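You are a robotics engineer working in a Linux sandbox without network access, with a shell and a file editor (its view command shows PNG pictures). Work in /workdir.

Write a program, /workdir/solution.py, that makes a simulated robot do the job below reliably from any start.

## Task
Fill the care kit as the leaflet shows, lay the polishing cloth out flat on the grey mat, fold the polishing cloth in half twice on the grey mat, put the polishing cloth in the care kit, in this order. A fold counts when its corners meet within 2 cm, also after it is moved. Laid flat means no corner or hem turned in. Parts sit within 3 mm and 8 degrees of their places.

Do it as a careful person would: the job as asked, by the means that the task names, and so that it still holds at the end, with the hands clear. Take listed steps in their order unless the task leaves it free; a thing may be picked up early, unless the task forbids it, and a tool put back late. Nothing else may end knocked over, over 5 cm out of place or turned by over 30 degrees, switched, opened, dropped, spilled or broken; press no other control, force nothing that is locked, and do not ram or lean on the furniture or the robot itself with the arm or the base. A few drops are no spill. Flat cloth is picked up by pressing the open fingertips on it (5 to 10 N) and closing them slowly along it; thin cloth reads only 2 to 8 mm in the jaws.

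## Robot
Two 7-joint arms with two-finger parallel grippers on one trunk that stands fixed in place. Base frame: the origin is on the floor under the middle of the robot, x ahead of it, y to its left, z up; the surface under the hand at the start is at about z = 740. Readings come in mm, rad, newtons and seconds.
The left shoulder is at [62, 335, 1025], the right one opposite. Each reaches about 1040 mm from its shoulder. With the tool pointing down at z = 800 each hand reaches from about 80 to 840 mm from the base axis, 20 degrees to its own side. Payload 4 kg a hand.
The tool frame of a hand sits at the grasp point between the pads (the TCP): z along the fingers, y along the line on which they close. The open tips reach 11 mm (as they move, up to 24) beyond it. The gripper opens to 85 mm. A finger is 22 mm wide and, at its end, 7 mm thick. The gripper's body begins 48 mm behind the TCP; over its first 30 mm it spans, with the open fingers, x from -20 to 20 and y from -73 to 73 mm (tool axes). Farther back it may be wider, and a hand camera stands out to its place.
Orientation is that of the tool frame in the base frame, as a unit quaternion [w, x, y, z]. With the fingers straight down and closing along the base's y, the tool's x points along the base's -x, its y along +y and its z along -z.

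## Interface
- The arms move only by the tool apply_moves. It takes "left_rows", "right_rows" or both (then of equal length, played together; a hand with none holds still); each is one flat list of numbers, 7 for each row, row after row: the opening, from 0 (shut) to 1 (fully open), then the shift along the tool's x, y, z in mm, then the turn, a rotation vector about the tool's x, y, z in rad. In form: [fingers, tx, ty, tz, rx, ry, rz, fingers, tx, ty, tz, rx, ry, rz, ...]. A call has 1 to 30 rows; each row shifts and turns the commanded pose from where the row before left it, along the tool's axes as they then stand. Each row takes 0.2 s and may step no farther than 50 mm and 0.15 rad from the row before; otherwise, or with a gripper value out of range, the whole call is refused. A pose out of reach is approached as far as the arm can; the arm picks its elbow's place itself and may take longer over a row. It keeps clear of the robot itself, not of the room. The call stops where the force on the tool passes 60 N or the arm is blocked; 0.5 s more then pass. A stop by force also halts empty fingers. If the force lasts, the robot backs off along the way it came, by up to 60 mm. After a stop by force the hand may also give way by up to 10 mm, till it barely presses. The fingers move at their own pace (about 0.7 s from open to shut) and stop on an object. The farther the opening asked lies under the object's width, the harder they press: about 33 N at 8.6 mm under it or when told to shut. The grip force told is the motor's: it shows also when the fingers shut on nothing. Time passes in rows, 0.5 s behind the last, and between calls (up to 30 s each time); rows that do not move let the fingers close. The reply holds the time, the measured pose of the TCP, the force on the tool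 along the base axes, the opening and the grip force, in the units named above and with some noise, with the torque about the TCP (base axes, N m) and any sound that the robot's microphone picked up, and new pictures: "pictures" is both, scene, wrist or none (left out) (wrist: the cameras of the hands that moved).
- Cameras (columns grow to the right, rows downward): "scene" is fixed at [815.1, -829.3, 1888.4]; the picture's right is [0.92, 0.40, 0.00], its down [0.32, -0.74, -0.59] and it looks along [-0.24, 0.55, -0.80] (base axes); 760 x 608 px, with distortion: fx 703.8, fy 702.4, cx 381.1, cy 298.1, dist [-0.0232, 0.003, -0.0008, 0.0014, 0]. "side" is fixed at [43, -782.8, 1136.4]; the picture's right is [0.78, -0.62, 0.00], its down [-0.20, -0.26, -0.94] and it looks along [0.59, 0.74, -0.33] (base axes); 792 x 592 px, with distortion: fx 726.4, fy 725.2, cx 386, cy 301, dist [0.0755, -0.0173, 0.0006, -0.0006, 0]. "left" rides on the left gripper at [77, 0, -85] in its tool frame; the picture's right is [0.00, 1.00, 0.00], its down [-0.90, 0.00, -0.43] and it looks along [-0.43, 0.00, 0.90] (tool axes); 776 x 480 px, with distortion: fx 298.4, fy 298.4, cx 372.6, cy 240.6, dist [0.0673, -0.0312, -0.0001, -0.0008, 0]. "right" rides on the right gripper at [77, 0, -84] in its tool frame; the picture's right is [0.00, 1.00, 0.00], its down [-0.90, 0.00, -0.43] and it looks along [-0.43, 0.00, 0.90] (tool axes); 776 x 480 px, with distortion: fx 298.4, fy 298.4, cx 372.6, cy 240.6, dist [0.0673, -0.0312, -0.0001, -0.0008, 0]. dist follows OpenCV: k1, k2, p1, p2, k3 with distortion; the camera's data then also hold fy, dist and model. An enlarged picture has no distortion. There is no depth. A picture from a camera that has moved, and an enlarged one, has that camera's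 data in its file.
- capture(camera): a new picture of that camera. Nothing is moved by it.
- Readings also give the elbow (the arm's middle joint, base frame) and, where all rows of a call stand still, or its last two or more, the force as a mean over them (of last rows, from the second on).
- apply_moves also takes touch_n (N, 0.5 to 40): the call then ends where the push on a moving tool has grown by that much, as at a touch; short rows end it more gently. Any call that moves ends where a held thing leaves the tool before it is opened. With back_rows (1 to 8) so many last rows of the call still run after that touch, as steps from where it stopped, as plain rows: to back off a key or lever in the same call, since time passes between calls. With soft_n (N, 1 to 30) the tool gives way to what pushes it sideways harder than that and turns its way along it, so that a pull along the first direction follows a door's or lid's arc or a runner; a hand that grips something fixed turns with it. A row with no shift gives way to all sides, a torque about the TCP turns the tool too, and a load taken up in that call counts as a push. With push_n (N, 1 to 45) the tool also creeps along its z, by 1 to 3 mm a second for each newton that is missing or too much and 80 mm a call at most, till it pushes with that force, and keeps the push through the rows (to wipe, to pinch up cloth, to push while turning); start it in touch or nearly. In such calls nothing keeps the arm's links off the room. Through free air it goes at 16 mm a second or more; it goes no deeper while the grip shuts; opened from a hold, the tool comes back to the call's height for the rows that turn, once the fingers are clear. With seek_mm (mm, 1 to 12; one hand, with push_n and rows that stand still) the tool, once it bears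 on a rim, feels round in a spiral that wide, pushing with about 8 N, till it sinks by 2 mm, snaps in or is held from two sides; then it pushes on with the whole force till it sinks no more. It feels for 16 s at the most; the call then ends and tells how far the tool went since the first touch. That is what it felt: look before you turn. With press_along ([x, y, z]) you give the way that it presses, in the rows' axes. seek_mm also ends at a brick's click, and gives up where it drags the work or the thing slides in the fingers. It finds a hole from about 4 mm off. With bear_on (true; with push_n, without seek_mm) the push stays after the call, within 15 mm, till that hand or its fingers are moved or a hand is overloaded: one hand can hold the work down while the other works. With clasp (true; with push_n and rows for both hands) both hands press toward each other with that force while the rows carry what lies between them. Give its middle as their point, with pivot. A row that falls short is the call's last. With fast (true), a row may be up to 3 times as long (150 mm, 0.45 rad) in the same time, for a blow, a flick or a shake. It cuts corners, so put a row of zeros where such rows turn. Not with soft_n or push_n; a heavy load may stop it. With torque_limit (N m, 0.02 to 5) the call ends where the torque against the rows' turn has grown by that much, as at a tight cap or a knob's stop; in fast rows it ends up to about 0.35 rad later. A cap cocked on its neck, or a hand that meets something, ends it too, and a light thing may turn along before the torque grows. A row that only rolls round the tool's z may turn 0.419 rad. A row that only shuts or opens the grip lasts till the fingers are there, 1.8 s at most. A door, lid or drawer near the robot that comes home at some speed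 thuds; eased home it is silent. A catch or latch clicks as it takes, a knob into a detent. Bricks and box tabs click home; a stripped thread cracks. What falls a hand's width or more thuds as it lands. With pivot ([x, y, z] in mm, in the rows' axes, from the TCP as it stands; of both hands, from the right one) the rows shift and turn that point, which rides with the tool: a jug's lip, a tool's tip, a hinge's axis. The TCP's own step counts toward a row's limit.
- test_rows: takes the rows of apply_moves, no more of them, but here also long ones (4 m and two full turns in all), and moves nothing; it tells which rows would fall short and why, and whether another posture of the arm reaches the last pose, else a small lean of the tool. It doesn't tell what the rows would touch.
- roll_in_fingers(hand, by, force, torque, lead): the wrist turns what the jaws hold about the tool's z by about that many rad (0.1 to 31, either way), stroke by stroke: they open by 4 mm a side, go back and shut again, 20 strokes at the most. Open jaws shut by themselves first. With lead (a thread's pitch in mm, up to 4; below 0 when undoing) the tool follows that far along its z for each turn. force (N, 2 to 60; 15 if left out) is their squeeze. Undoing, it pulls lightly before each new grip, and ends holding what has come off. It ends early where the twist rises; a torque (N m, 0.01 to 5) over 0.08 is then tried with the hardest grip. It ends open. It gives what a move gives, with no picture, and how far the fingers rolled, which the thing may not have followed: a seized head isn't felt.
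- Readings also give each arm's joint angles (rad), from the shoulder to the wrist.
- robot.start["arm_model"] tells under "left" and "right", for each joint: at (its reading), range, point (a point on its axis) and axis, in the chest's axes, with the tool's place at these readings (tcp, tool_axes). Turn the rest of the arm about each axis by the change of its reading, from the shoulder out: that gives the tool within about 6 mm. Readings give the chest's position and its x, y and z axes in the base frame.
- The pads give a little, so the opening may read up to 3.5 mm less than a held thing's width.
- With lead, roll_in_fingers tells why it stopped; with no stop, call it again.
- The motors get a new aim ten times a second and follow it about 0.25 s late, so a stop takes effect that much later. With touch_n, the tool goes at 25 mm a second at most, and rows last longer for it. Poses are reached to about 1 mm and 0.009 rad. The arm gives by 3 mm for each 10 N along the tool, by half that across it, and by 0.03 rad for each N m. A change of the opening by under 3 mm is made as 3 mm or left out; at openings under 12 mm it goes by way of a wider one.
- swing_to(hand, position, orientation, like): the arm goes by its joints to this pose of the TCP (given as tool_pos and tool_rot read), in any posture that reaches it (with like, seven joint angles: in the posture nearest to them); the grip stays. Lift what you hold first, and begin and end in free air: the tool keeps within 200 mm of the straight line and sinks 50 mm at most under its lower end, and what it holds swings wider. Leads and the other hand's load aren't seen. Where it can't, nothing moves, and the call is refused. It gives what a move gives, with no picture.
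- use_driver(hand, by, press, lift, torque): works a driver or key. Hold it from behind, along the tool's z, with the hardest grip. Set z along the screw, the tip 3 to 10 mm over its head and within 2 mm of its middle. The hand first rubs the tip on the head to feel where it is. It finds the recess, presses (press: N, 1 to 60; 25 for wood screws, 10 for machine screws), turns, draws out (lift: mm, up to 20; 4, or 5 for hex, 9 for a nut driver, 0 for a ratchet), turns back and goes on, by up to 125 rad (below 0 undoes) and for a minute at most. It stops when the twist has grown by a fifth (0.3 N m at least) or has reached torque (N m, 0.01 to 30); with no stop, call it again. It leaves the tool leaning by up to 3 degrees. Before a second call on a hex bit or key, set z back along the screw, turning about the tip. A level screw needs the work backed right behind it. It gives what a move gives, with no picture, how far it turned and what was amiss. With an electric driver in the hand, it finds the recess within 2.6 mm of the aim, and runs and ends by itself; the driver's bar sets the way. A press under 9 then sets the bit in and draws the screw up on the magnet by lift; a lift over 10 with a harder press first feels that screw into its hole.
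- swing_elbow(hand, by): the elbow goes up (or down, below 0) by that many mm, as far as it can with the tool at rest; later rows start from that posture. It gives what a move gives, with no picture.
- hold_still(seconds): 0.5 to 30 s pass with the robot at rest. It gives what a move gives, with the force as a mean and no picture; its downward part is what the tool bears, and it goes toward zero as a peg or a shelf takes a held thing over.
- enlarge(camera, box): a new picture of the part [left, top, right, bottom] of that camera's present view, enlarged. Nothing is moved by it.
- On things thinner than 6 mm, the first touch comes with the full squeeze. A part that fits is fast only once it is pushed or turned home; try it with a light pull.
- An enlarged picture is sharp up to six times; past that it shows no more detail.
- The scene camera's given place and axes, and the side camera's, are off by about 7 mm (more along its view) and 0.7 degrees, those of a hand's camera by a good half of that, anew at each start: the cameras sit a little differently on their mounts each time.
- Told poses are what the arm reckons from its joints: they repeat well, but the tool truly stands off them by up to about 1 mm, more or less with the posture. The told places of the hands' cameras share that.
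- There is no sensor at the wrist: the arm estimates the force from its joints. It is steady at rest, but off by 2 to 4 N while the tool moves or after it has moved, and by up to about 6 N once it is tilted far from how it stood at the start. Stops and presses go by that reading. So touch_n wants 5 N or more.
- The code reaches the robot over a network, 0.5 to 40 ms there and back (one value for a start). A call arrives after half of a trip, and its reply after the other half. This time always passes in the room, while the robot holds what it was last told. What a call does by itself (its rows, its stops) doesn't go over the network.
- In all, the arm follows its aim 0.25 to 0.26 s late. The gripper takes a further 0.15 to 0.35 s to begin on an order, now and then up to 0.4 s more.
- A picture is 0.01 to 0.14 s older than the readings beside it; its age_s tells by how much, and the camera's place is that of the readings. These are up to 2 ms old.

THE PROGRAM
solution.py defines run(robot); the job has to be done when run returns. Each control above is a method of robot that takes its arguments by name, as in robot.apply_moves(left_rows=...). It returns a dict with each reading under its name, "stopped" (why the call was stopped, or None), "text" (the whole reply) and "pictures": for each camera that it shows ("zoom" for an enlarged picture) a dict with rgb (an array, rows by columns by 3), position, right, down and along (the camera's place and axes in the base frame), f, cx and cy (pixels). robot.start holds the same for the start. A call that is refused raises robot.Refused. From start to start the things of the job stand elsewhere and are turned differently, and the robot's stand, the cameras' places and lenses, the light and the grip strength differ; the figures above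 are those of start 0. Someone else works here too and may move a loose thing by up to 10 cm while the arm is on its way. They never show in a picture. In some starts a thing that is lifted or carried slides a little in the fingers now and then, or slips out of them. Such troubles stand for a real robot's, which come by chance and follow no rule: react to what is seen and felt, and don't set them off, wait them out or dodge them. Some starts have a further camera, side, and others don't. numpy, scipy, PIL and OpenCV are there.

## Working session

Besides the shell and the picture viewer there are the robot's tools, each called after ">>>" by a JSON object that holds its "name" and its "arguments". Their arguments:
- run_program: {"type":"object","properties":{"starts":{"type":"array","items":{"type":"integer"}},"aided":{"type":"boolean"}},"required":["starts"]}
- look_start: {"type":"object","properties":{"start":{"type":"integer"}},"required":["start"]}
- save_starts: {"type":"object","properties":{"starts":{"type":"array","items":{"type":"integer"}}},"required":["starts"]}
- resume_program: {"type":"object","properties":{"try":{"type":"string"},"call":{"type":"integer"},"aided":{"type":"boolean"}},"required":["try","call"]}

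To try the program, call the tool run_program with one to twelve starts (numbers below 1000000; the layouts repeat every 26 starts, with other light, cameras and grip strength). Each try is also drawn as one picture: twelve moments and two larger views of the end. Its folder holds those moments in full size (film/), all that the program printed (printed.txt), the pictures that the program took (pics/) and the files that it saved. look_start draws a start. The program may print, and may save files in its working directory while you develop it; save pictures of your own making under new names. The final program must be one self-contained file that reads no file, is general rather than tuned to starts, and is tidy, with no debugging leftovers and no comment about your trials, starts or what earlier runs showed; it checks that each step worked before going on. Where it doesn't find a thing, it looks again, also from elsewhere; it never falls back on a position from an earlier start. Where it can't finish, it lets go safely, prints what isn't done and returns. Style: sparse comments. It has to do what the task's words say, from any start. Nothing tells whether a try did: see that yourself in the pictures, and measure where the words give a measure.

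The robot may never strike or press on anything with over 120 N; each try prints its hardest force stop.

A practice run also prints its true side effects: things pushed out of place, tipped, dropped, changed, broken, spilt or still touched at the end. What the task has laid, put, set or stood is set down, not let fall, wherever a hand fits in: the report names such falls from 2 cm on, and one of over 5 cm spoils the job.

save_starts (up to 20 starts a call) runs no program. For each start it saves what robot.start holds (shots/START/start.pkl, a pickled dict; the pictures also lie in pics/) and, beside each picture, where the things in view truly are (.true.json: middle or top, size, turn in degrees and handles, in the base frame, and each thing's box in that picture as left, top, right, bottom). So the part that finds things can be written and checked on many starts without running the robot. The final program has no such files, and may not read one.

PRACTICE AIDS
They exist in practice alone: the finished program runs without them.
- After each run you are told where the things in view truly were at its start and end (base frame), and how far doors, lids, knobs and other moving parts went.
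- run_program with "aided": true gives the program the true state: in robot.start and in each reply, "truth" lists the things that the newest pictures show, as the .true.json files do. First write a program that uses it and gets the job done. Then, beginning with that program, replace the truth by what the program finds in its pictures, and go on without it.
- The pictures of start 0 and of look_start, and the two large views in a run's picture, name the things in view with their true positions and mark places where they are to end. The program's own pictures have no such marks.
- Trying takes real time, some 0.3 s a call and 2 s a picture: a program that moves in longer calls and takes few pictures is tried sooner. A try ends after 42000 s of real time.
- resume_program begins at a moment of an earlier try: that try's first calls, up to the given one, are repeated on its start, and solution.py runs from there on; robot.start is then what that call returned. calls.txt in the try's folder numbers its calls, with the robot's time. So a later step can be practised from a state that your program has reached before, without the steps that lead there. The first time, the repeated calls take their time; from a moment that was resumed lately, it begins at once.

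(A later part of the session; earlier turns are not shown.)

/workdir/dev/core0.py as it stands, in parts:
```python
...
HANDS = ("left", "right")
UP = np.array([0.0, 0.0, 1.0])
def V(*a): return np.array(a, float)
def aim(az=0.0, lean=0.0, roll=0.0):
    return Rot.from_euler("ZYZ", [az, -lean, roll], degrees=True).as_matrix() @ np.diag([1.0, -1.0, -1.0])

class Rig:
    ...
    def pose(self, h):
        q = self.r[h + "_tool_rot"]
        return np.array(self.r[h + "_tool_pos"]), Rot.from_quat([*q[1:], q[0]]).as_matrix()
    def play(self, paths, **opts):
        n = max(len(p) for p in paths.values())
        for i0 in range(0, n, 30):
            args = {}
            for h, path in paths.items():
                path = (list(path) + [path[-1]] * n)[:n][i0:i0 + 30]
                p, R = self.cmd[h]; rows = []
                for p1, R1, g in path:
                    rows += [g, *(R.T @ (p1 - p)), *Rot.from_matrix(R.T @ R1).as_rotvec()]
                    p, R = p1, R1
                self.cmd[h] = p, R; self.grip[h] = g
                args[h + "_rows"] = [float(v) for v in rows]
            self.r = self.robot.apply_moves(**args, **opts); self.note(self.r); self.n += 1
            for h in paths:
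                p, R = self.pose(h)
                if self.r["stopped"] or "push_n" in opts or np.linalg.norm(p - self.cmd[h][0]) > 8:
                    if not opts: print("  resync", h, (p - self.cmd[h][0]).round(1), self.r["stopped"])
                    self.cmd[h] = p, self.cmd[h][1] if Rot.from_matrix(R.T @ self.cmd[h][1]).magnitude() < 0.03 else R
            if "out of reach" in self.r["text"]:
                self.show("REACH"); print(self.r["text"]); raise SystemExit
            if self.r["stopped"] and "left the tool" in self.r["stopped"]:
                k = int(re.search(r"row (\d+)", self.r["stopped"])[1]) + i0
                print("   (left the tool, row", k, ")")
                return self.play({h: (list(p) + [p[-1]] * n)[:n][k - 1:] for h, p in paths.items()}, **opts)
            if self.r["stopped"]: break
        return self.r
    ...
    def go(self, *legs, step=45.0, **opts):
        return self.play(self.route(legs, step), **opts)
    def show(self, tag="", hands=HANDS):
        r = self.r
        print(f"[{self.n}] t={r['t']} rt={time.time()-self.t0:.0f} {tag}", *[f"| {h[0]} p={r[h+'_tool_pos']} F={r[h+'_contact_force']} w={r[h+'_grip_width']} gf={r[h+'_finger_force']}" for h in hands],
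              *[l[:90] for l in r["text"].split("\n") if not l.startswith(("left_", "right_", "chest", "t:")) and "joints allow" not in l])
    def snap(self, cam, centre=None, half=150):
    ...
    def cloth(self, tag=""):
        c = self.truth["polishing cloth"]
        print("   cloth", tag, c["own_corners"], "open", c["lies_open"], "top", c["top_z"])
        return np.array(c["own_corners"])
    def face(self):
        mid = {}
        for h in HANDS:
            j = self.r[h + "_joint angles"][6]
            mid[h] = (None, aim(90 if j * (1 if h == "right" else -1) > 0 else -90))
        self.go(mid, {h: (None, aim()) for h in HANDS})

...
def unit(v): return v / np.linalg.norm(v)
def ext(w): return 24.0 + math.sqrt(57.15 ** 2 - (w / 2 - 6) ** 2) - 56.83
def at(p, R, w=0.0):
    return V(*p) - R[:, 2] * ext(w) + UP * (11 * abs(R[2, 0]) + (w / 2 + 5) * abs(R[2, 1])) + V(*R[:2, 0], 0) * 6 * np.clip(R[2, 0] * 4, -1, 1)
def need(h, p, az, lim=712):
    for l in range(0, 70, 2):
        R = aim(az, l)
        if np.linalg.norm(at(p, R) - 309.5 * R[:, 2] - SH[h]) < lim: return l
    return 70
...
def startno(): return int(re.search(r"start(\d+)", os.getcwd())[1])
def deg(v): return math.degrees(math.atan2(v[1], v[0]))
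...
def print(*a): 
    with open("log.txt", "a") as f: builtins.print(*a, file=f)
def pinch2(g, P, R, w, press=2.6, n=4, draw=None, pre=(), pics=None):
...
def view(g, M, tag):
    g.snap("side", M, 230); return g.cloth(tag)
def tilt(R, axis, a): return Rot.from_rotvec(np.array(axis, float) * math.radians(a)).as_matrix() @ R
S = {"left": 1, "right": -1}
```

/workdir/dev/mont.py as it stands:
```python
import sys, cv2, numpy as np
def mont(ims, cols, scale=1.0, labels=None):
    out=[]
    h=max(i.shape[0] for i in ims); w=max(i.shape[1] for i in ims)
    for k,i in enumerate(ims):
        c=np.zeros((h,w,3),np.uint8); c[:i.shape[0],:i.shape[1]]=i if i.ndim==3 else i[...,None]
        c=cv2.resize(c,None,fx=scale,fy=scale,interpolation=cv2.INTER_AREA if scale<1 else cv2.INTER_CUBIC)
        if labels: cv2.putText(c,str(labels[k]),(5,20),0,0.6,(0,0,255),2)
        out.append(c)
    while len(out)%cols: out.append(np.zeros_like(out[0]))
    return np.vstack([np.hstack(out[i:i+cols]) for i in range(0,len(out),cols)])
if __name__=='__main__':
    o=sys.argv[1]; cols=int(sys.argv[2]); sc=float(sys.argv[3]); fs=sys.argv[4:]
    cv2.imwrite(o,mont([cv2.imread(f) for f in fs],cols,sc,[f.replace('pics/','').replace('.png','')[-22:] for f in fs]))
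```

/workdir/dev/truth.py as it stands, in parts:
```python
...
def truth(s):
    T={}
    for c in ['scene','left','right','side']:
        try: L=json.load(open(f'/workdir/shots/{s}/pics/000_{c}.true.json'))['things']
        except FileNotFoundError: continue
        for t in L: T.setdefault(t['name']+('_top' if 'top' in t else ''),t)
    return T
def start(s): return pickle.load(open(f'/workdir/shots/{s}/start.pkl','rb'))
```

View /workdir/view/a.png

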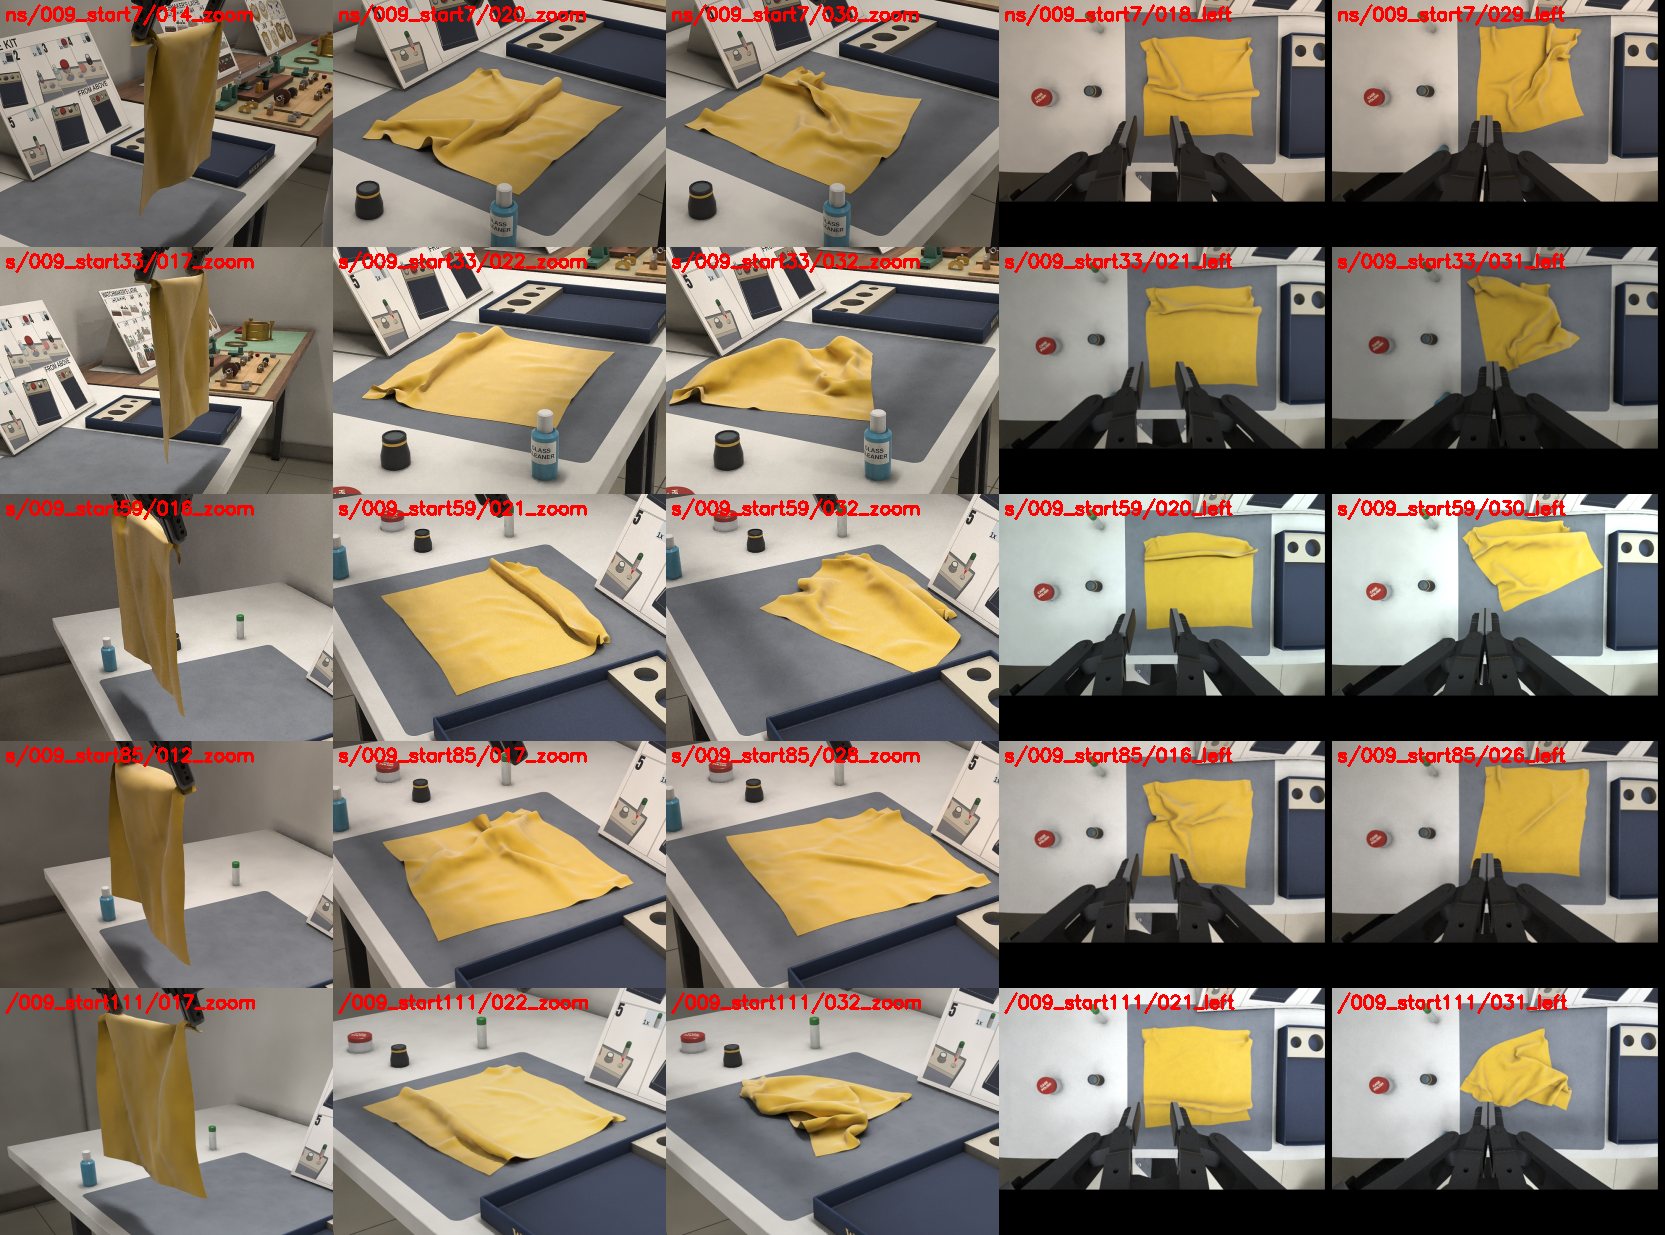

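```bash
cd /workdir; ls runs/009_start85/pics | grep png | tr '\n' ' '; tail -5 runs/009_start85/log.txt | cut -c1-200; python3 - <<'E'
import sys; sys.path.insert(0,'dev')
from mont import mont
import cv2,glob
ims=[];lab=[]
for s,f in ((7,'018'),(33,'021'),(59,'020'),(85,'016'),(111,'021')):
    im=cv2.imread(f'runs/009_start{s}/pics/{f}_left.png'); ims.append(cv2.resize(im[60:200,320:640],None,fx=1.5,fy=1.5,interpolation=cv2.INTER_CUBIC)); lab.append(str(s))
cv2.imwrite('view/b.png',mont(ims,3,1.0,lab))
E
python3 dev/mont.py view/a.png 3 0.62 $(ls runs/009_start85/pics/*.png | grep -v left | tail -11 | head -9)
```

```text
000_left.png 000_right.png 000_scene.png 000_side.png 003_left.png 003_right.png 012_zoom.png 016_left.png 016_right.png 017_zoom.png 026_left.png 026_right.png 028_zoom.png 035_left.png 035_right.png 036_zoom.png 043_zoom.png 044_right.png 053_zoom.png 054_right.png 063_zoom.png 064_right.png 069_left.png 069_right.png 070_zoom.png TRIAL ('half', 30, 7) 85
[46] t=103.5 rt=1139 pinch | r p=[631.2, -112.7, 766.4] F=[-1.5, -0.4, 9.3] w=5.3 gf=22.3
[47] t=104.6 rt=1153 lift | r p=[630.2, -114.3, 805.7] F=[-0.4, 0.5, -0.6] w=2.3 gf=14.7
[51] t=110.7 rt=1227 unpinched | r p=[630.1, -113.8, 796.7] F=[0.8, -0.8, 0.0] w=30.0 gf=0.2
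   cloth end [[424.0, -145.0, 741.0], [434.0, -108.0, 742.0], [667.0, -147.0, 741.0], [643.0, -151.0, 741.0]] open 0.45 top 759.0
```

View /workdir/view/a.png

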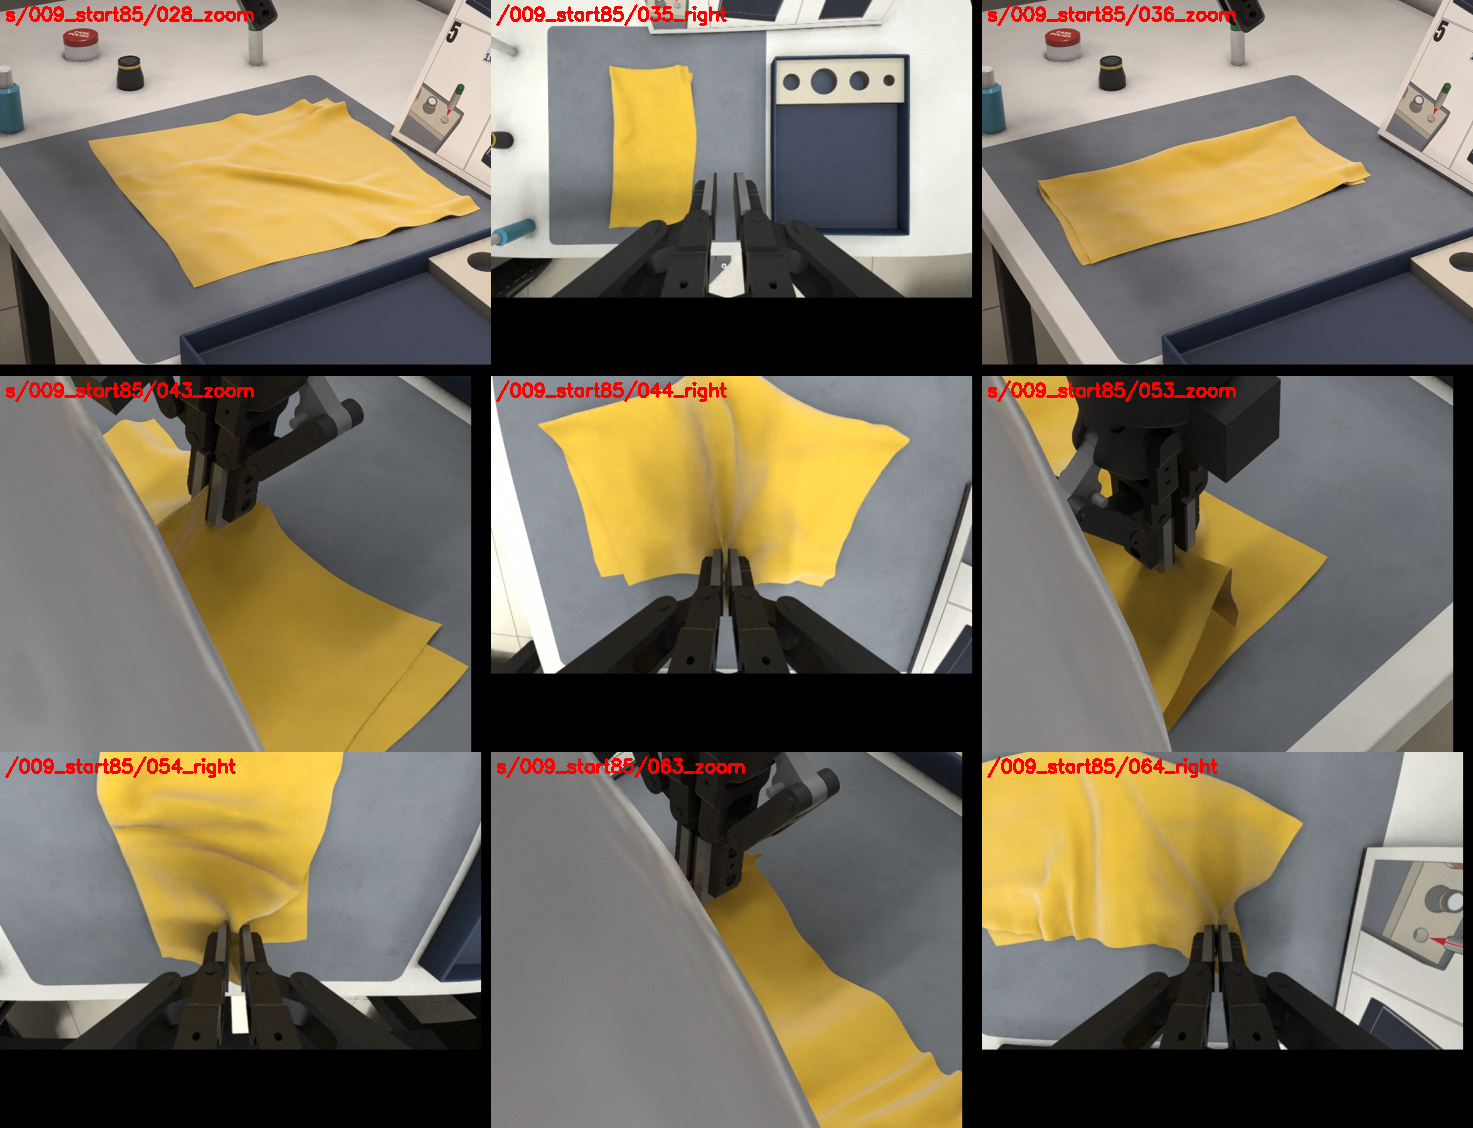

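View /workdir/view/b.png

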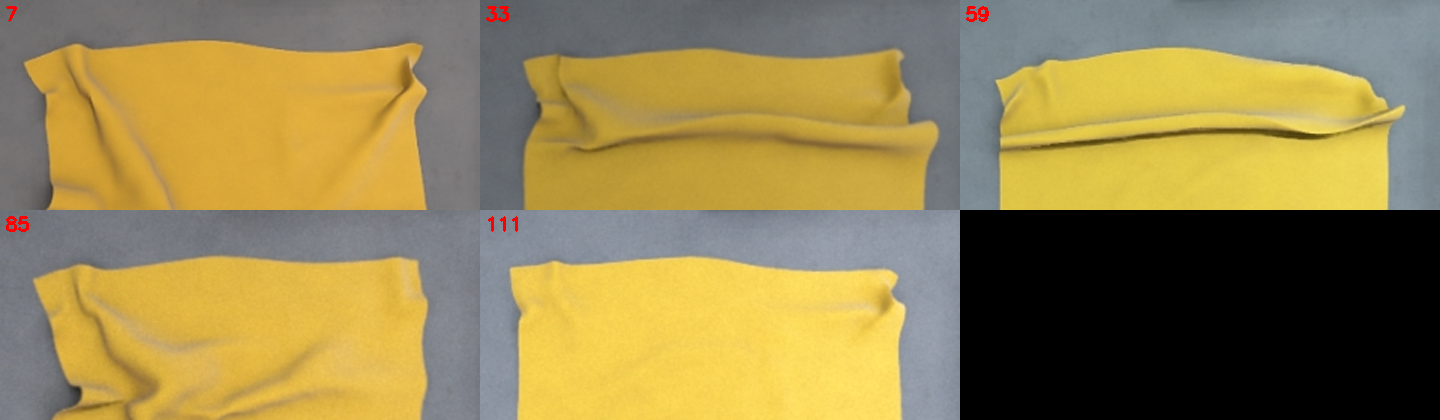

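```bash
cd /workdir; sed -n 24,30p runs/009_start85/calls.txt; python3 - <<'E'
s=open('dev/core0.py').read()
s=s.replace('''if self.r["stopped"] or "push_n" in opts or np.linalg.norm(p - self.cmd[h][0]) > 8:''','''if self.r["stopped"] or "push_n" in opts:''')
s+='''
def runno(): return int(re.search(r"(\\d+)_start", os.getcwd())[1])
def dirv(a): return V(math.cos(math.radians(a)),math.sin(math.radians(a)),0)
def resumed(robot):
    g=Rig(robot); g.cams={}
    for c in ('scene','side'): g.cams[c]=g.snap(c)
    return g,V(*g.truth['grey mat_top']['top'])
'''
open('dev/core0.py','w').write(s)
E
cat > dev/x5.py <<'E'
def edge(p,R,w):
    # TCP that puts the lowest edge of the fingertips at p
    x=R[:,0]*(-1 if R[2,0]>0 else 1)
    return V(*p)-R[:,2]*ext(w)-x*11*(abs(R[2,0])>0.03)
def trial(g,M,kind,s):
    h='right'; print('TRIAL',kind,s); mode,w,f=kind
    E=V(540+s,-131-(8 if abs(s)<10 else 4),742); n=V(0,1,0)
    if mode=='push':
        P=E+n*16; R=aim(90,0)
        g.go({h:(at(P+UP*60,R,w),R,w/85)},{h:(at(P+UP*1,R,w),),'step':20},{h:(at(P+UP*1,R,w),),'n':2})
        z=[0,0,0,0,0,0]
        g.r=g.robot.apply_moves(right_rows=[w/85,*z]*6,push_n=f); g.show('push',[h])
        rows=[]
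        for x in np.linspace(w,0,int(w/3.2)+1)[1:]: rows+=[x/85,*z]
        g.r=g.robot.apply_moves(right_rows=rows+[0,*z],push_n=f); g.show('shut',[h])
        g.cmd[h]=(g.pose(h)[0],R); g.grip[h]=0
    else:
        R=aim(90,25)
        if mode=='back':
            g.go({h:(edge(E+n*14+UP*50,R,w),R,w/85)},{h:(edge(E+n*14-UP*1.2,R,w),),'step':15},{h:(edge(E+n*14-UP*1.2,R,w),),'n':2},{h:(edge(E+n*28-UP*1.2,R,w),),'n':3},{h:(edge(E+n*28-UP*1.2,R,w),),'n':2},{h:(edge(E+n*26+UP*12,R,w),),'n':2}); g.show('back',[h])
        P=E+n*(5 if mode=='back' else 1)-UP
        g.go({h:(edge(P+UP*14,R,w),R,w/85)},pictures='wrist')
        path=[(edge(P+UP*z,R,w),R,w/85) for z in (5,0,-f,-f)]+[(edge(P-UP*f,R,x),R,x/85) for x in [*np.linspace(w,0,6)[1:],0]]
        g.play({h:path}); g.show('pinch',[h])
    g.go({h:(g.cmd[h][0]+UP*35,)},step=12); g.show('lift',[h])
    g.snap('side',E+UP*15,90); g.cloth()
    g.go({h:(g.cmd[h][0]-UP*28,)},{h:(None,None,30/85),'n':3},{h:(g.cmd[h][0]+UP*20,)},step=15)
K=[[('push',30,8),('back',26,2.6)],[('push',44,20),('rim',30,3)],[('back',30,2.6),('push',60,10)]]
def run(robot):
    g,M=resumed(robot); g.cloth()
    for kind,s in zip(K[runno()%3],(-65,65)): trial(g,M,kind,s)
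E
cat dev/core0.py dev/x5.py > solution.py
```

```text
24 58.9 s apply_moves
25 61.9 s apply_moves
26 66.1 s apply_moves
27 66.2 s enlarge
28 67.8 s apply_moves
29 71.1 s apply_moves
30 76.2 s apply_moves
```

>>> {"name": "resume_program", "arguments": {"try": "009_start85", "call": 28, "aided": true}}

```text
start 85: the program ran to its end; ended at 105 s after 13 calls; force stops 0; side effects: none; picture: runs/010_start85/film.png
truly, at the start (base frame, mm): link tube middle [719.0, 203.0, 769.0], turned 174.0 degrees; cleaner bottle middle [400.0, 178.0, 776.0], turned 180.0 degrees; polish tin middle [541.0, 337.0, 754.0], turned -51.0 degrees; black loupe middle [557.0, 218.0, 757.0], turned 67.0 degrees; polishing cloth middle [546.0, -59.0, 748.0], its own corners [[426.0, -30.0, 741.0], [374.0, -103.0, 742.0], [635.0, -151.0, 741.0], [660.0, 88.0, 742.0]], 44% lying open; grey mat top [565.0, -60.0, 740.0], turned -90.0 degrees; care kit top [507.0, -382.0, 745.0], turned -90.0 degrees; care kit middle [545.0, -382.0, 753.0], turned -90.0 degrees; care kit leaflet middle [848.0, -254.0, 873.0], turned -87.0 degrees
truly, at the end (base frame, mm): link tube middle [719.0, 203.0, 769.0], turned 174.0 degrees; cleaner bottle middle [400.0, 178.0, 776.0], turned 180.0 degrees; polish tin middle [541.0, 337.0, 754.0], turned -51.0 degrees; black loupe middle [557.0, 218.0, 757.0], turned 67.0 degrees; polishing cloth middle [533.0, -60.0, 743.0], its own corners [[389.0, -127.0, 741.0], [396.0, -133.0, 741.0], [665.0, -141.0, 741.0], [663.0, -136.0, 741.0]], 49% lying open; grey mat top [565.0, -60.0, 740.0], turned -90.0 degrees; care kit top [507.0, -382.0, 745.0], turned -90.0 degrees; care kit middle [545.0, -382.0, 753.0], turned -90.0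 degrees; care kit leaflet middle [852.0, -256.0, 873.0], turned -88.0 degrees
```

```bash
cd /workdir; cut -c1-200 runs/010_start85/log.txt; ls runs/010_start85/pics | grep png | tr '\n' ' '; python3 dev/mont.py view/a.png 2 0.8 $(ls runs/010_start85/pics/*zoom.png runs/010_start85/pics/*right.png)
```

```text
   cloth  [[387.0, -119.0, 741.0], [394.0, -122.0, 741.0], [694.0, -114.0, 741.0], [681.0, -123.0, 741.0]] open 0.5 top 757.0
TRIAL ('push', 44, 20) -65
[3] t=73.6 rt=27 push | r p=[476.1, -119.0, 762.8] F=[-0.4, -3.7, 19.7] w=46.5 gf=4.1
[3] t=81.9 rt=121 shut | r p=[476.4, -117.0, 765.5] F=[-0.3, 0.2, 19.3] w=4.3 gf=7.7
[4] t=83.0 rt=136 lift | r p=[474.3, -118.9, 790.7] F=[0.3, 0.2, -1.2] w=3.3 gf=4.7
   cloth  [[403.0, -132.0, 741.0], [423.0, -135.0, 741.0], [668.0, -137.0, 741.0], [663.0, -137.0, 741.0]] open 0.47 top 783.0
TRIAL ('rim', 30, 3) 65
[8] t=95.7 rt=234 pinch | r p=[607.4, -135.0, 767.1] F=[-0.5, -2.2, 20.0] w=7.3 gf=3.5
[9] t=97.3 rt=252 lift | r p=[603.6, -136.7, 788.8] F=[0.1, 1.2, 0.4] w=1.7 gf=22.5
   cloth  [[389.0, -127.0, 741.0], [395.0, -133.0, 741.0], [653.0, -146.0, 741.0], [663.0, -137.0, 741.0]] open 0.48 top 772.0
040_scene.png 041_side.png 048_zoom.png 050_right.png 055_zoom.png 
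```

View /workdir/view/a.png

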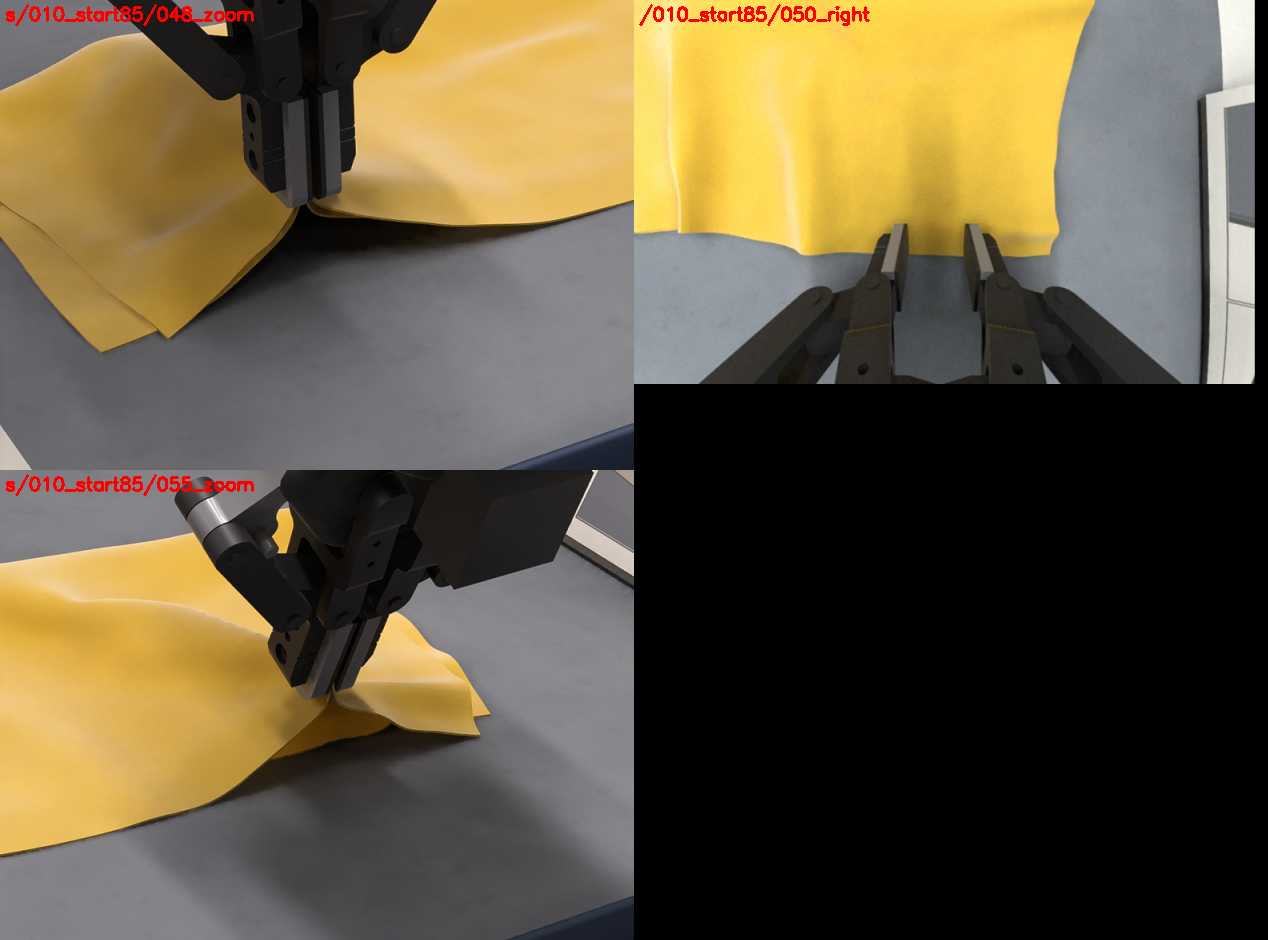

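```bash
cd /workdir; cat > dev/x6.py <<'E'
def held(g,H=HANDS):
    if min(g.r[h+'_grip_width'] for h in H)<0.2: print('MISSED'); raise SystemExit
def over(M): return {h:(M+V(-60,S[h]*120,240),aim(0,25)) for h in HANDS}
def unpinch(g,P,R,w,press=2.4,n=4,then=(),shift=None,**kw):
    path={}
    for h in P:
        d=shift[h] if shift else V(0,0,0)
        path[h]=[(at(P[h]+UP*z,R[h]),R[h],0) for z in (3,-press,-press)]
        path[h]+=[(at(P[h]-UP*press+d*x/w,R[h],x),R[h],x/85) for x in [*np.linspace(0,w,n+1)[1:],w,w]]
        path[h]+=[(at(P[h]+d+UP*z,R[h],w),R[h],w/85) for z in (3,12,30)]
    g.play(path); g.show('unpinched',list(P))
    if then: g.go(*then,**kw)
def pinch3(g,P,R,w,press,pre=(),step=5):
    H=list(P); g.go(*pre,{h:(at(P[h]+UP*14,R[h],w),R[h],w/85) for h in H}); path={}
    for h in H:
        path[h]=[(at(P[h]+UP*z,R[h],w),R[h],w/85) for z in (5,0,-press[h]/2,-press[h],-press[h])]
        path[h]+=[(at(P[h]-UP*press[h],R[h],x),R[h],x/85) for x in [*np.linspace(w,0,int(w/step)+1)[1:],0]]
    g.play(path); g.show('pinch',H)
    g.go({**{h:(at(P[h]-UP*1.5,R[h]),) for h in H},'n':2},{**{h:(at(P[h]-UP*1.5,R[h]),) for h in H},'n':2}); g.show('eased',H)
def pull(g): return (g.r['right_contact_force'][1]-g.r['left_contact_force'][1])/2
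def pass1(g,M,wide):
    C=g.cloth(); a=deg(C[2]-C[3]); P={};R={};AZ={};E={}
    E['left']=a+30; E['right']=deg(C[0]-C[2])-19-45
    w=26; P['left']=C[3]+dirv(E['left'])*26+dirv(E['left']-90)*11; P['right']=C[2]+dirv(E['right'])*25+dirv(E['right']+90)*11
    AZ={'left':E['left']+90,'right':E['right']-90}; half=112; back=10
    for h in HANDS: P[h][2]=741; R[h]=aim(AZ[h],max(10,need(h,P[h],AZ[h])))
    pinch2(g,P,R,w,pre=[{h:(at(P[h]+UP*120,R[h]),R[h],w/85) for h in HANDS}]); held(g)
    R={h:aim(0,20) for h in HANDS}
    def both(x,z,half): return {h:(at(M+V(x,S[h]*half,z),R[h]),R[h]) for h in HANDS}
    g.go({h:(g.cmd[h][0]+V(-10,0,40),) for h in HANDS},both(-70,220,half-10),both(-170,305,half-6),{**both(-170,305,half-6),'n':3},step=45); g.show('up')
    f0=pull(g); half-=6
    for i in range(9):
        half+=3; g.go(both(-170,305,half),{**both(-170,305,half),'n':2})
        if pull(g)-f0>3: break
    print('half',half); x=128
    g.go(both(-165,275,half),both(-60,170,half),both(40,70,half),both(x-25,16,half),{**both(x,6,half),'step':10},step=35); g.show('laid')
    unpinch(g,{h:M+V(x,S[h]*half,1) for h in HANDS},R,wide,shift={h:V(0,S[h]*wide/2,0) for h in HANDS},then=[over(M)],pictures='wrist')
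    return view(g,M,'pass1')
def fold1(g,M,C,w=26):
    near=(C[0]+C[1])/2; e=unit((C[0]-C[1])*V(1,1,0)); d=unit(V(e[1],-e[0],0)+unit(((C[2]+C[3])/2-near)*V(1,1,0))); az=deg(d)
    P={'left':near+d*284,'right':near+d*13}
    for h in HANDS: P[h][2]=741
    l=max(5,need('left',P['left']+V(0,-90,150),az)); R={'left':aim(az,l),'right':aim(az,l)}; print('lean',l)
    pinch2(g,P,R,w,pre=[{'right':(at(P['right']+V(0,-100,120),R['right']),R['right']),'left':(at(P['left']+V(0,100,150),R['left']),R['left'])},{h:(at(P[h]+UP*80,R[h]),R[h],w/85) for h in HANDS}]); held(g)
    half=np.linalg.norm(P['left']-P['right'])/2
    def both(y,z,t):
        Q={h:tilt(aim(0,l),(1,0,0),-t) for h in HANDS}
        return {h:(at(M+V(-15+S[h]*half,y,z),Q[h]),Q[h]) for h in HANDS}
    g.go({h:(g.cmd[h][0]+V(0,0,140),) for h in HANDS},both(-70,150,0),step=35); g.show('up')
    g.go(both(-65,130,0),both(-5,80,15),both(50,30,35),both(80,8,45),{**both(90,3,45),'step':10},step=25); g.show('laid')
    B={h:g.cmd[h][0] for h in HANDS}
    g.go({**{h:(B[h]+UP*3,None,12/85) for h in HANDS},'n':3},{**{h:(B[h]+V(0,30,22),) for h in HANDS},'step':12},{'left':(B['left']+V(0,80,140),),'right':(B['right']+V(0,-60,140),)},over(M),pictures='wrist')
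    return view(g,M,'fold1')
def yellow(g,h,z=742):
    c=g.r['pictures'][h]; a=c['rgb'].astype(int); m=((np.minimum(a[...,0],a[...,1])-a[...,2])>0.4*a.max(2))&(a.max(2)>60)
    m=cv2.morphologyEx(m.astype(np.uint8),cv2.MORPH_OPEN,np.ones((3,3)))
    k=max(cv2.findContours(m,cv2.RETR_EXTERNAL,cv2.CHAIN_APPROX_NONE)[0],key=cv2.contourArea).astype(float)
    u=cv2.undistortPoints(k,np.array([[c['f'],0,c['cx']],[0,c['fy'],c['cy']],[0,0,1]]),np.array(c['dist']))[:,0]
    d=u[:,:1]*c['right']+u[:,1:]*c['down']+c['along']; return c['position']+d*((z-c['position'][2])/d[:,2:])
def fold2(g,M,C,w,press,lr):
    far,near=(C[2]+C[3])/2,(C[0]+C[1])/2; d=unit((far-near)*V(1,1,0)); az=deg(d); n=V(-d[1],d[0],0)
    mid=(far+near)/2; P={'right':mid+n*14,'left':V(mid[0]-d[1]*130,M[1]+90-8,0)}
    for h in HANDS: P[h][2]=742
    def sides(az,t=0): return {h:tilt(aim(az-90*S[h],lr if h=='right' else 50-lr),(math.sin(math.radians(az)),-math.cos(math.radians(az)),0),t) for h in HANDS}
    R=sides(az)
    pinch3(g,P,R,w,{'left':press*.7,'right':press},pre=[{h:(at(P[h]+UP*80,R[h]),R[h],w/85) for h in HANDS}]); held(g)
    half=np.linalg.norm(P['left']-P['right'])/2
    def both(x,z,t): return {h:(at(M+V(x,10+S[h]*half,z),Q),Q) for h,Q in sides(0,t).items()}
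    g.go({h:(g.cmd[h][0]+V(0,0,135),) for h in HANDS},both(60,150,0),step=35); g.show('up')
    g.snap('side',M+V(40,0,80),180); g.cloth('hang')
    g.go(both(55,125,5),both(-5,75,-15),both(-60,30,-35),both(-90,9,-45),{**both(-100,4,-45),'step':10},step=25) if False else None
    g.go(both(55,125,0),both(-5,75,-15*SG),both(-60,30,-35*SG),both(-90,9,-45*SG),{**both(-100,4,-45*SG),'step':10},step=25); g.show('laid')
    B={h:g.cmd[h][0] for h in HANDS}
    g.go({**{h:(B[h]+UP*3,None,14/85) for h in HANDS},'n':3},{**{h:(B[h]+V(-30,0,22),) for h in HANDS},'step':12},{h:(B[h]+V(-30,S[h]*60,140),) for h in HANDS},{'left':(M+V(-60,300,240),aim(0,25)),'right':(M+V(-120,0,200),aim(0,25))},pictures='wrist')
    return view(g,M,'fold2')
SG=-1
def transfer(g,M,C,kind):
    mode,w,press,inset=kind; h='right'; o=yellow(g,h,744); K=M+V(-58,-322,5)
    far=C.mean(0); o=o+V(*(far-o[np.argmax(o[:,0]-o[:,1])])[:2],0)*0
    y0,y1=np.percentile(o[:,1],[3,97]); ym=(y0+y1)/2; print('outline',o.min(0).round(),o.max(0).round())
    if mode=='mid':
        x0=o[abs(o[:,1]-ym)<15][:,0].min(); P=V(x0+inset,ym,744); R=aim(0,15); Q=lambda l:aim(0,l); d=V(-1,0,0); L=150-inset
        end=K+d*(L-75+5)
    else:
        c=o[np.argmin(o[:,0]-o[:,1])]; P=V(*(c+dirv(-45)*inset)[:2],744); R=aim(-45,15); Q=lambda l:aim(-45,l); d=dirv(135); L=205-inset
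        end=K+d*(L-103+5)
    pinch3(g,{h:P},{h:R},w,{h:press},pre=[{h:(at(P+UP*80,R),R,w/85)}]); held(g,[h])
    def one(s,z,l): return {h:(at(end-d*s+UP*z,Q(l)),Q(l))}
    g.go({h:(g.cmd[h][0]+UP*(L+25)-d*40,)},one(L+10,L+35,15),step=35); g.show('up',[h]); g.snap('side',K+V(40,0,80),180); g.cloth('hang')
    g.go(one(L+8,L-15,15),one(L*.6,L*.5,15),one(30,25,15),{**one(0,8,15),'step':10},step=25); g.show('laid',[h])
    unpinch(g,{h:end+UP*4},{h:Q(15)},w,press=3,then=[{h:(K+V(-50,0,200),aim(0,25))}],pictures='wrist'); view(g,K,'kit')
VAR=[(32,(26,11,25),('mid',26,4,12)),(40,(36,11,25),('mid',30,12,14)),(32,(26,16,25),('corner',30,10,25)),
     (40,(36,7,25),('mid',40,16,16)),(32,(26,11,12),('corner',40,4,25)),(40,(44,16,12),('mid',26,8,8))]
def run(robot):
    g=Rig(robot); g.cams=robot.start['pictures']; M=V(*g.truth['grey mat_top']['top']); v=VAR[(startno()//26)%6]; print(v)
    g.face()
    C=pass1(g,M,v[0])
    C=fold1(g,M,C)
    C=fold2(g,M,C,*v[1])
    transfer(g,M,C,v[2])
E
sed -i '/if False else None$/{/both(55,125,5)/d}' dev/x6.py
cat dev/core0.py dev/x6.py > solution.py; python3 - <<'E'
exec(open('/workdir/dev/core0.py').read())
import builtins
# check tilt signs: fingers should point back toward the cloth (wrist leads the drag)
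builtins.print('fold1 drag +y, tool z', tilt(aim(0,10),(1,0,0),-45)[:,2].round(2))
builtins.print('fold2 drag -x, tool z', tilt(aim(90,25),(0,-1,0),45)[:,2].round(2))
E
```

```text
fold1 drag +y, tool z [ 0.17 -0.7  -0.7 ]
fold2 drag -x, tool z [ 0.64  0.42 -0.64]
```

>>> {"name": "run_program", "arguments": {"starts": [7,33,59,85,111,137], "aided": true}}

```text
start 7: the program ran to its end; ended at 72 s after 22 calls; force stops 0; side effects: ck cloth is still touched; picture: runs/011_start7/film.png
truly, at the start (base frame, mm): link tube middle [718.0, 203.0, 769.0], turned 174.0 degrees; cleaner bottle middle [400.0, 178.0, 776.0], turned 180.0 degrees; polish tin middle [541.0, 337.0, 754.0], turned -51.0 degrees; black loupe middle [557.0, 218.0, 757.0], turned 67.0 degrees; polishing cloth middle [546.0, -59.0, 748.0], its own corners [[426.0, -30.0, 741.0], [374.0, -103.0, 742.0], [635.0, -151.0, 741.0], [660.0, 88.0, 742.0]], 44% lying open; grey mat top [565.0, -60.0, 740.0], turned -90.0 degrees; care kit top [507.0, -382.0, 745.0], turned -90.0 degrees; care kit middle [545.0, -382.0, 753.0], turned -90.0 degrees
truly, at the end (base frame, mm): link tube middle [718.0, 203.0, 769.0], turned 174.0 degrees; cleaner bottle middle [400.0, 178.0, 776.0], turned 180.0 degrees; polish tin middle [541.0, 337.0, 754.0], turned -51.0 degrees; black loupe middle [557.0, 218.0, 757.0], turned 67.0 degrees; polishing cloth middle [545.0, -34.0, 755.0], its own corners [[626.0, -58.0, 741.0], [603.0, -108.0, 741.0], [619.0, -108.0, 741.0], [622.0, -56.0, 741.0]], 25% lying open; grey mat top [565.0, -60.0, 740.0], turned -90.0 degrees; care kit top [507.0, -382.0, 745.0], turned -90.0 degrees; care kit middle [545.0, -382.0, 753.0], turned -90.0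 degrees; care kit leaflet middle [848.0, -254.0, 873.0], turned -87.0 degrees

start 33: the program ran to its end; ended at 69 s after 23 calls; force stops 0; side effects: ck cloth is still touched; picture: runs/011_start33/film.png
truly, at the start (base frame, mm): link tube middle [719.0, 203.0, 769.0], turned 174.0 degrees; cleaner bottle middle [400.0, 178.0, 776.0], turned 180.0 degrees; polish tin middle [541.0, 337.0, 754.0], turned -51.0 degrees; black loupe middle [557.0, 218.0, 757.0], turned 67.0 degrees; polishing cloth middle [546.0, -59.0, 748.0], its own corners [[426.0, -30.0, 741.0], [374.0, -103.0, 742.0], [635.0, -151.0, 741.0], [660.0, 88.0, 742.0]], 44% lying open; grey mat top [565.0, -60.0, 740.0], turned -90.0 degrees; care kit top [507.0, -382.0, 745.0], turned -90.0 degrees; care kit middle [545.0, -382.0, 753.0], turned -90.0 degrees; care kit leaflet middle [848.0, -254.0, 873.0], turned -87.0 degrees
truly, at the end (base frame, mm): link tube middle [719.0, 203.0, 769.0], turned 174.0 degrees; cleaner bottle middle [400.0, 178.0, 776.0], turned 180.0 degrees; polish tin middle [541.0, 337.0, 754.0], turned -51.0 degrees; black loupe middle [557.0, 218.0, 757.0], turned 67.0 degrees; polishing cloth middle [540.0, -25.0, 755.0], its own corners [[516.0, -54.0, 741.0], [565.0, -110.0, 741.0], [626.0, -111.0, 741.0], [567.0, -32.0, 741.0]], 27% lying open; grey mat top [565.0, -60.0, 740.0], turned -90.0 degrees; care kit top [507.0, -382.0, 745.0], turned -90.0 degrees; care kit middle [545.0, -382.0, 753.0], turned -90.0 degrees; care kit leaflet middle [848.0, -254.0, 873.0], turned -87.0 degrees

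start 59: the program ran to its end; ended at 73 s after 23 calls; force stops 0; side effects: ck cloth is still touched; picture: runs/011_start59/film.png
truly, at the start (base frame, mm): link tube middle [719.0, 203.0, 769.0], turned 174.0 degrees; cleaner bottle middle [400.0, 178.0, 776.0], turned 180.0 degrees; polish tin middle [541.0, 337.0, 754.0], turned -51.0 degrees; black loupe middle [557.0, 218.0, 757.0], turned 67.0 degrees; polishing cloth middle [546.0, -59.0, 748.0], its own corners [[426.0, -30.0, 741.0], [374.0, -103.0, 742.0], [635.0, -151.0, 741.0], [660.0, 88.0, 742.0]], 44% lying open; grey mat top [565.0, -60.0, 740.0], turned -90.0 degrees; care kit top [507.0, -382.0, 745.0], turned -90.0 degrees; care kit middle [545.0, -382.0, 753.0], turned -90.0 degrees; care kit leaflet middle [848.0, -254.0, 873.0], turned -87.0 degrees
truly, at the end (base frame, mm): link tube middle [719.0, 203.0, 769.0], turned 174.0 degrees; cleaner bottle middle [400.0, 178.0, 776.0], turned 180.0 degrees; polish tin middle [541.0, 337.0, 754.0], turned -51.0 degrees; black loupe middle [557.0, 218.0, 757.0], turned 67.0 degrees; polishing cloth middle [545.0, -34.0, 752.0], its own corners [[542.0, -77.0, 740.0], [550.0, -110.0, 741.0], [614.0, -117.0, 741.0], [589.0, -63.0, 741.0]], 26% lying open; grey mat top [565.0, -60.0, 740.0], turned -90.0 degrees; care kit top [507.0, -382.0, 745.0], turned -90.0 degrees; care kit middle [545.0, -382.0, 753.0], turned -90.0 degrees; care kit leaflet middle [848.0, -254.0, 873.0], turned -87.0 degrees

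start 85: the program ran to its end; ended at 74 s after 23 calls; force stops 0; side effects: ck cloth is still touched; picture: runs/011_start85/film.png
truly, at the start (base frame, mm): link tube middle [719.0, 203.0, 769.0], turned 174.0 degrees; cleaner bottle middle [400.0, 178.0, 776.0], turned 180.0 degrees; polish tin middle [541.0, 337.0, 754.0], turned -51.0 degrees; black loupe middle [557.0, 218.0, 757.0], turned 67.0 degrees; polishing cloth middle [546.0, -59.0, 748.0], its own corners [[426.0, -30.0, 741.0], [374.0, -103.0, 742.0], [635.0, -151.0, 741.0], [660.0, 88.0, 742.0]], 44% lying open; grey mat top [565.0, -60.0, 740.0], turned -90.0 degrees; care kit top [507.0, -382.0, 745.0], turned -90.0 degrees; care kit middle [545.0, -382.0, 753.0], turned -90.0 degrees; care kit leaflet middle [848.0, -254.0, 873.0], turned -87.0 degrees
truly, at the end (base frame, mm): link tube middle [719.0, 203.0, 769.0], turned 174.0 degrees; cleaner bottle middle [400.0, 178.0, 776.0], turned 180.0 degrees; polish tin middle [541.0, 337.0, 754.0], turned -51.0 degrees; black loupe middle [557.0, 218.0, 757.0], turned 67.0 degrees; polishing cloth middle [547.0, -39.0, 749.0], its own corners [[568.0, -58.0, 740.0], [607.0, -118.0, 741.0], [617.0, -115.0, 741.0], [593.0, -83.0, 741.0]], 26% lying open; grey mat top [565.0, -60.0, 740.0], turned -90.0 degrees; care kit top [507.0, -382.0, 745.0], turned -90.0 degrees; care kit middle [545.0, -382.0, 753.0], turned -90.0 degrees; care kit leaflet middle [848.0, -254.0, 873.0], turned -87.0 degrees

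start 111: the program ran to its end; ended at 73 s after 23 calls; force stops 0; side effects: ck cloth is still touched; picture: runs/011_start111/film.png
truly, at the start (base frame, mm): link tube middle [719.0, 203.0, 769.0], turned 174.0 degrees; cleaner bottle middle [400.0, 178.0, 776.0], turned 180.0 degrees; polish tin middle [541.0, 337.0, 754.0], turned -51.0 degrees; black loupe middle [557.0, 218.0, 757.0], turned 67.0 degrees; polishing cloth middle [546.0, -59.0, 748.0], its own corners [[426.0, -30.0, 741.0], [374.0, -103.0, 742.0], [635.0, -151.0, 741.0], [660.0, 88.0, 742.0]], 44% lying open; grey mat top [565.0, -60.0, 740.0], turned -90.0 degrees; care kit top [507.0, -382.0, 745.0], turned -90.0 degrees; care kit middle [545.0, -382.0, 753.0], turned -90.0 degrees; care kit leaflet middle [848.0, -254.0, 873.0], turned -87.0 degrees
truly, at the end (base frame, mm): link tube middle [719.0, 203.0, 769.0], turned 174.0 degrees; cleaner bottle middle [400.0, 178.0, 776.0], turned 180.0 degrees; polish tin middle [541.0, 337.0, 754.0], turned -51.0 degrees; black loupe middle [557.0, 218.0, 757.0], turned 67.0 degrees; polishing cloth middle [547.0, -21.0, 750.0], its own corners [[568.0, 39.0, 741.0], [601.0, -112.0, 742.0], [598.0, -128.0, 742.0], [624.0, -59.0, 741.0]], 33% lying open; grey mat top [565.0, -60.0, 740.0], turned -90.0 degrees; care kit top [507.0, -382.0, 745.0], turned -90.0 degrees; care kit middle [545.0, -382.0, 753.0], turned -90.0 degrees; care kit leaflet middle [848.0, -254.0, 873.0], turned -87.0 degrees

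start 137: the program ran to its end; ended at 74 s after 25 calls; force stops 0; side effects: ck cloth is still touched; picture: runs/011_start137/film.png
truly, at the start (base frame, mm): link tube middle [719.0, 203.0, 769.0], turned 174.0 degrees; cleaner bottle middle [400.0, 178.0, 776.0], turned 180.0 degrees; polish tin middle [541.0, 337.0, 754.0], turned -51.0 degrees; black loupe middle [557.0, 218.0, 757.0], turned 67.0 degrees; polishing cloth middle [546.0, -59.0, 748.0], its own corners [[426.0, -30.0, 741.0], [374.0, -103.0, 742.0], [635.0, -151.0, 741.0], [660.0, 88.0, 742.0]], 44% lying open; grey mat top [565.0, -60.0, 740.0], turned -90.0 degrees; care kit top [507.0, -382.0, 745.0], turned -90.0 degrees; care kit middle [545.0, -382.0, 753.0], turned -90.0 degrees; care kit leaflet middle [848.0, -254.0, 873.0], turned -87.0 degrees
truly, at the end (base frame, mm): link tube middle [719.0, 203.0, 769.0], turned 174.0 degrees; cleaner bottle middle [400.0, 178.0, 776.0], turned 180.0 degrees; polish tin middle [541.0, 337.0, 754.0], turned -51.0 degrees; black loupe middle [557.0, 218.0, 757.0], turned 67.0 degrees; polishing cloth middle [521.0, -61.0, 744.0], its own corners [[595.0, -119.0, 741.0], [584.0, -121.0, 741.0], [595.0, -134.0, 751.0], [589.0, -147.0, 741.0]], 28% lying open; grey mat top [565.0, -60.0, 740.0], turned -90.0 degrees; care kit top [507.0, -382.0, 745.0], turned -90.0 degrees; care kit middle [545.0, -382.0, 753.0], turned -90.0 degrees; care kit leaflet middle [848.0, -254.0, 873.0], turned -87.0 degrees
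```

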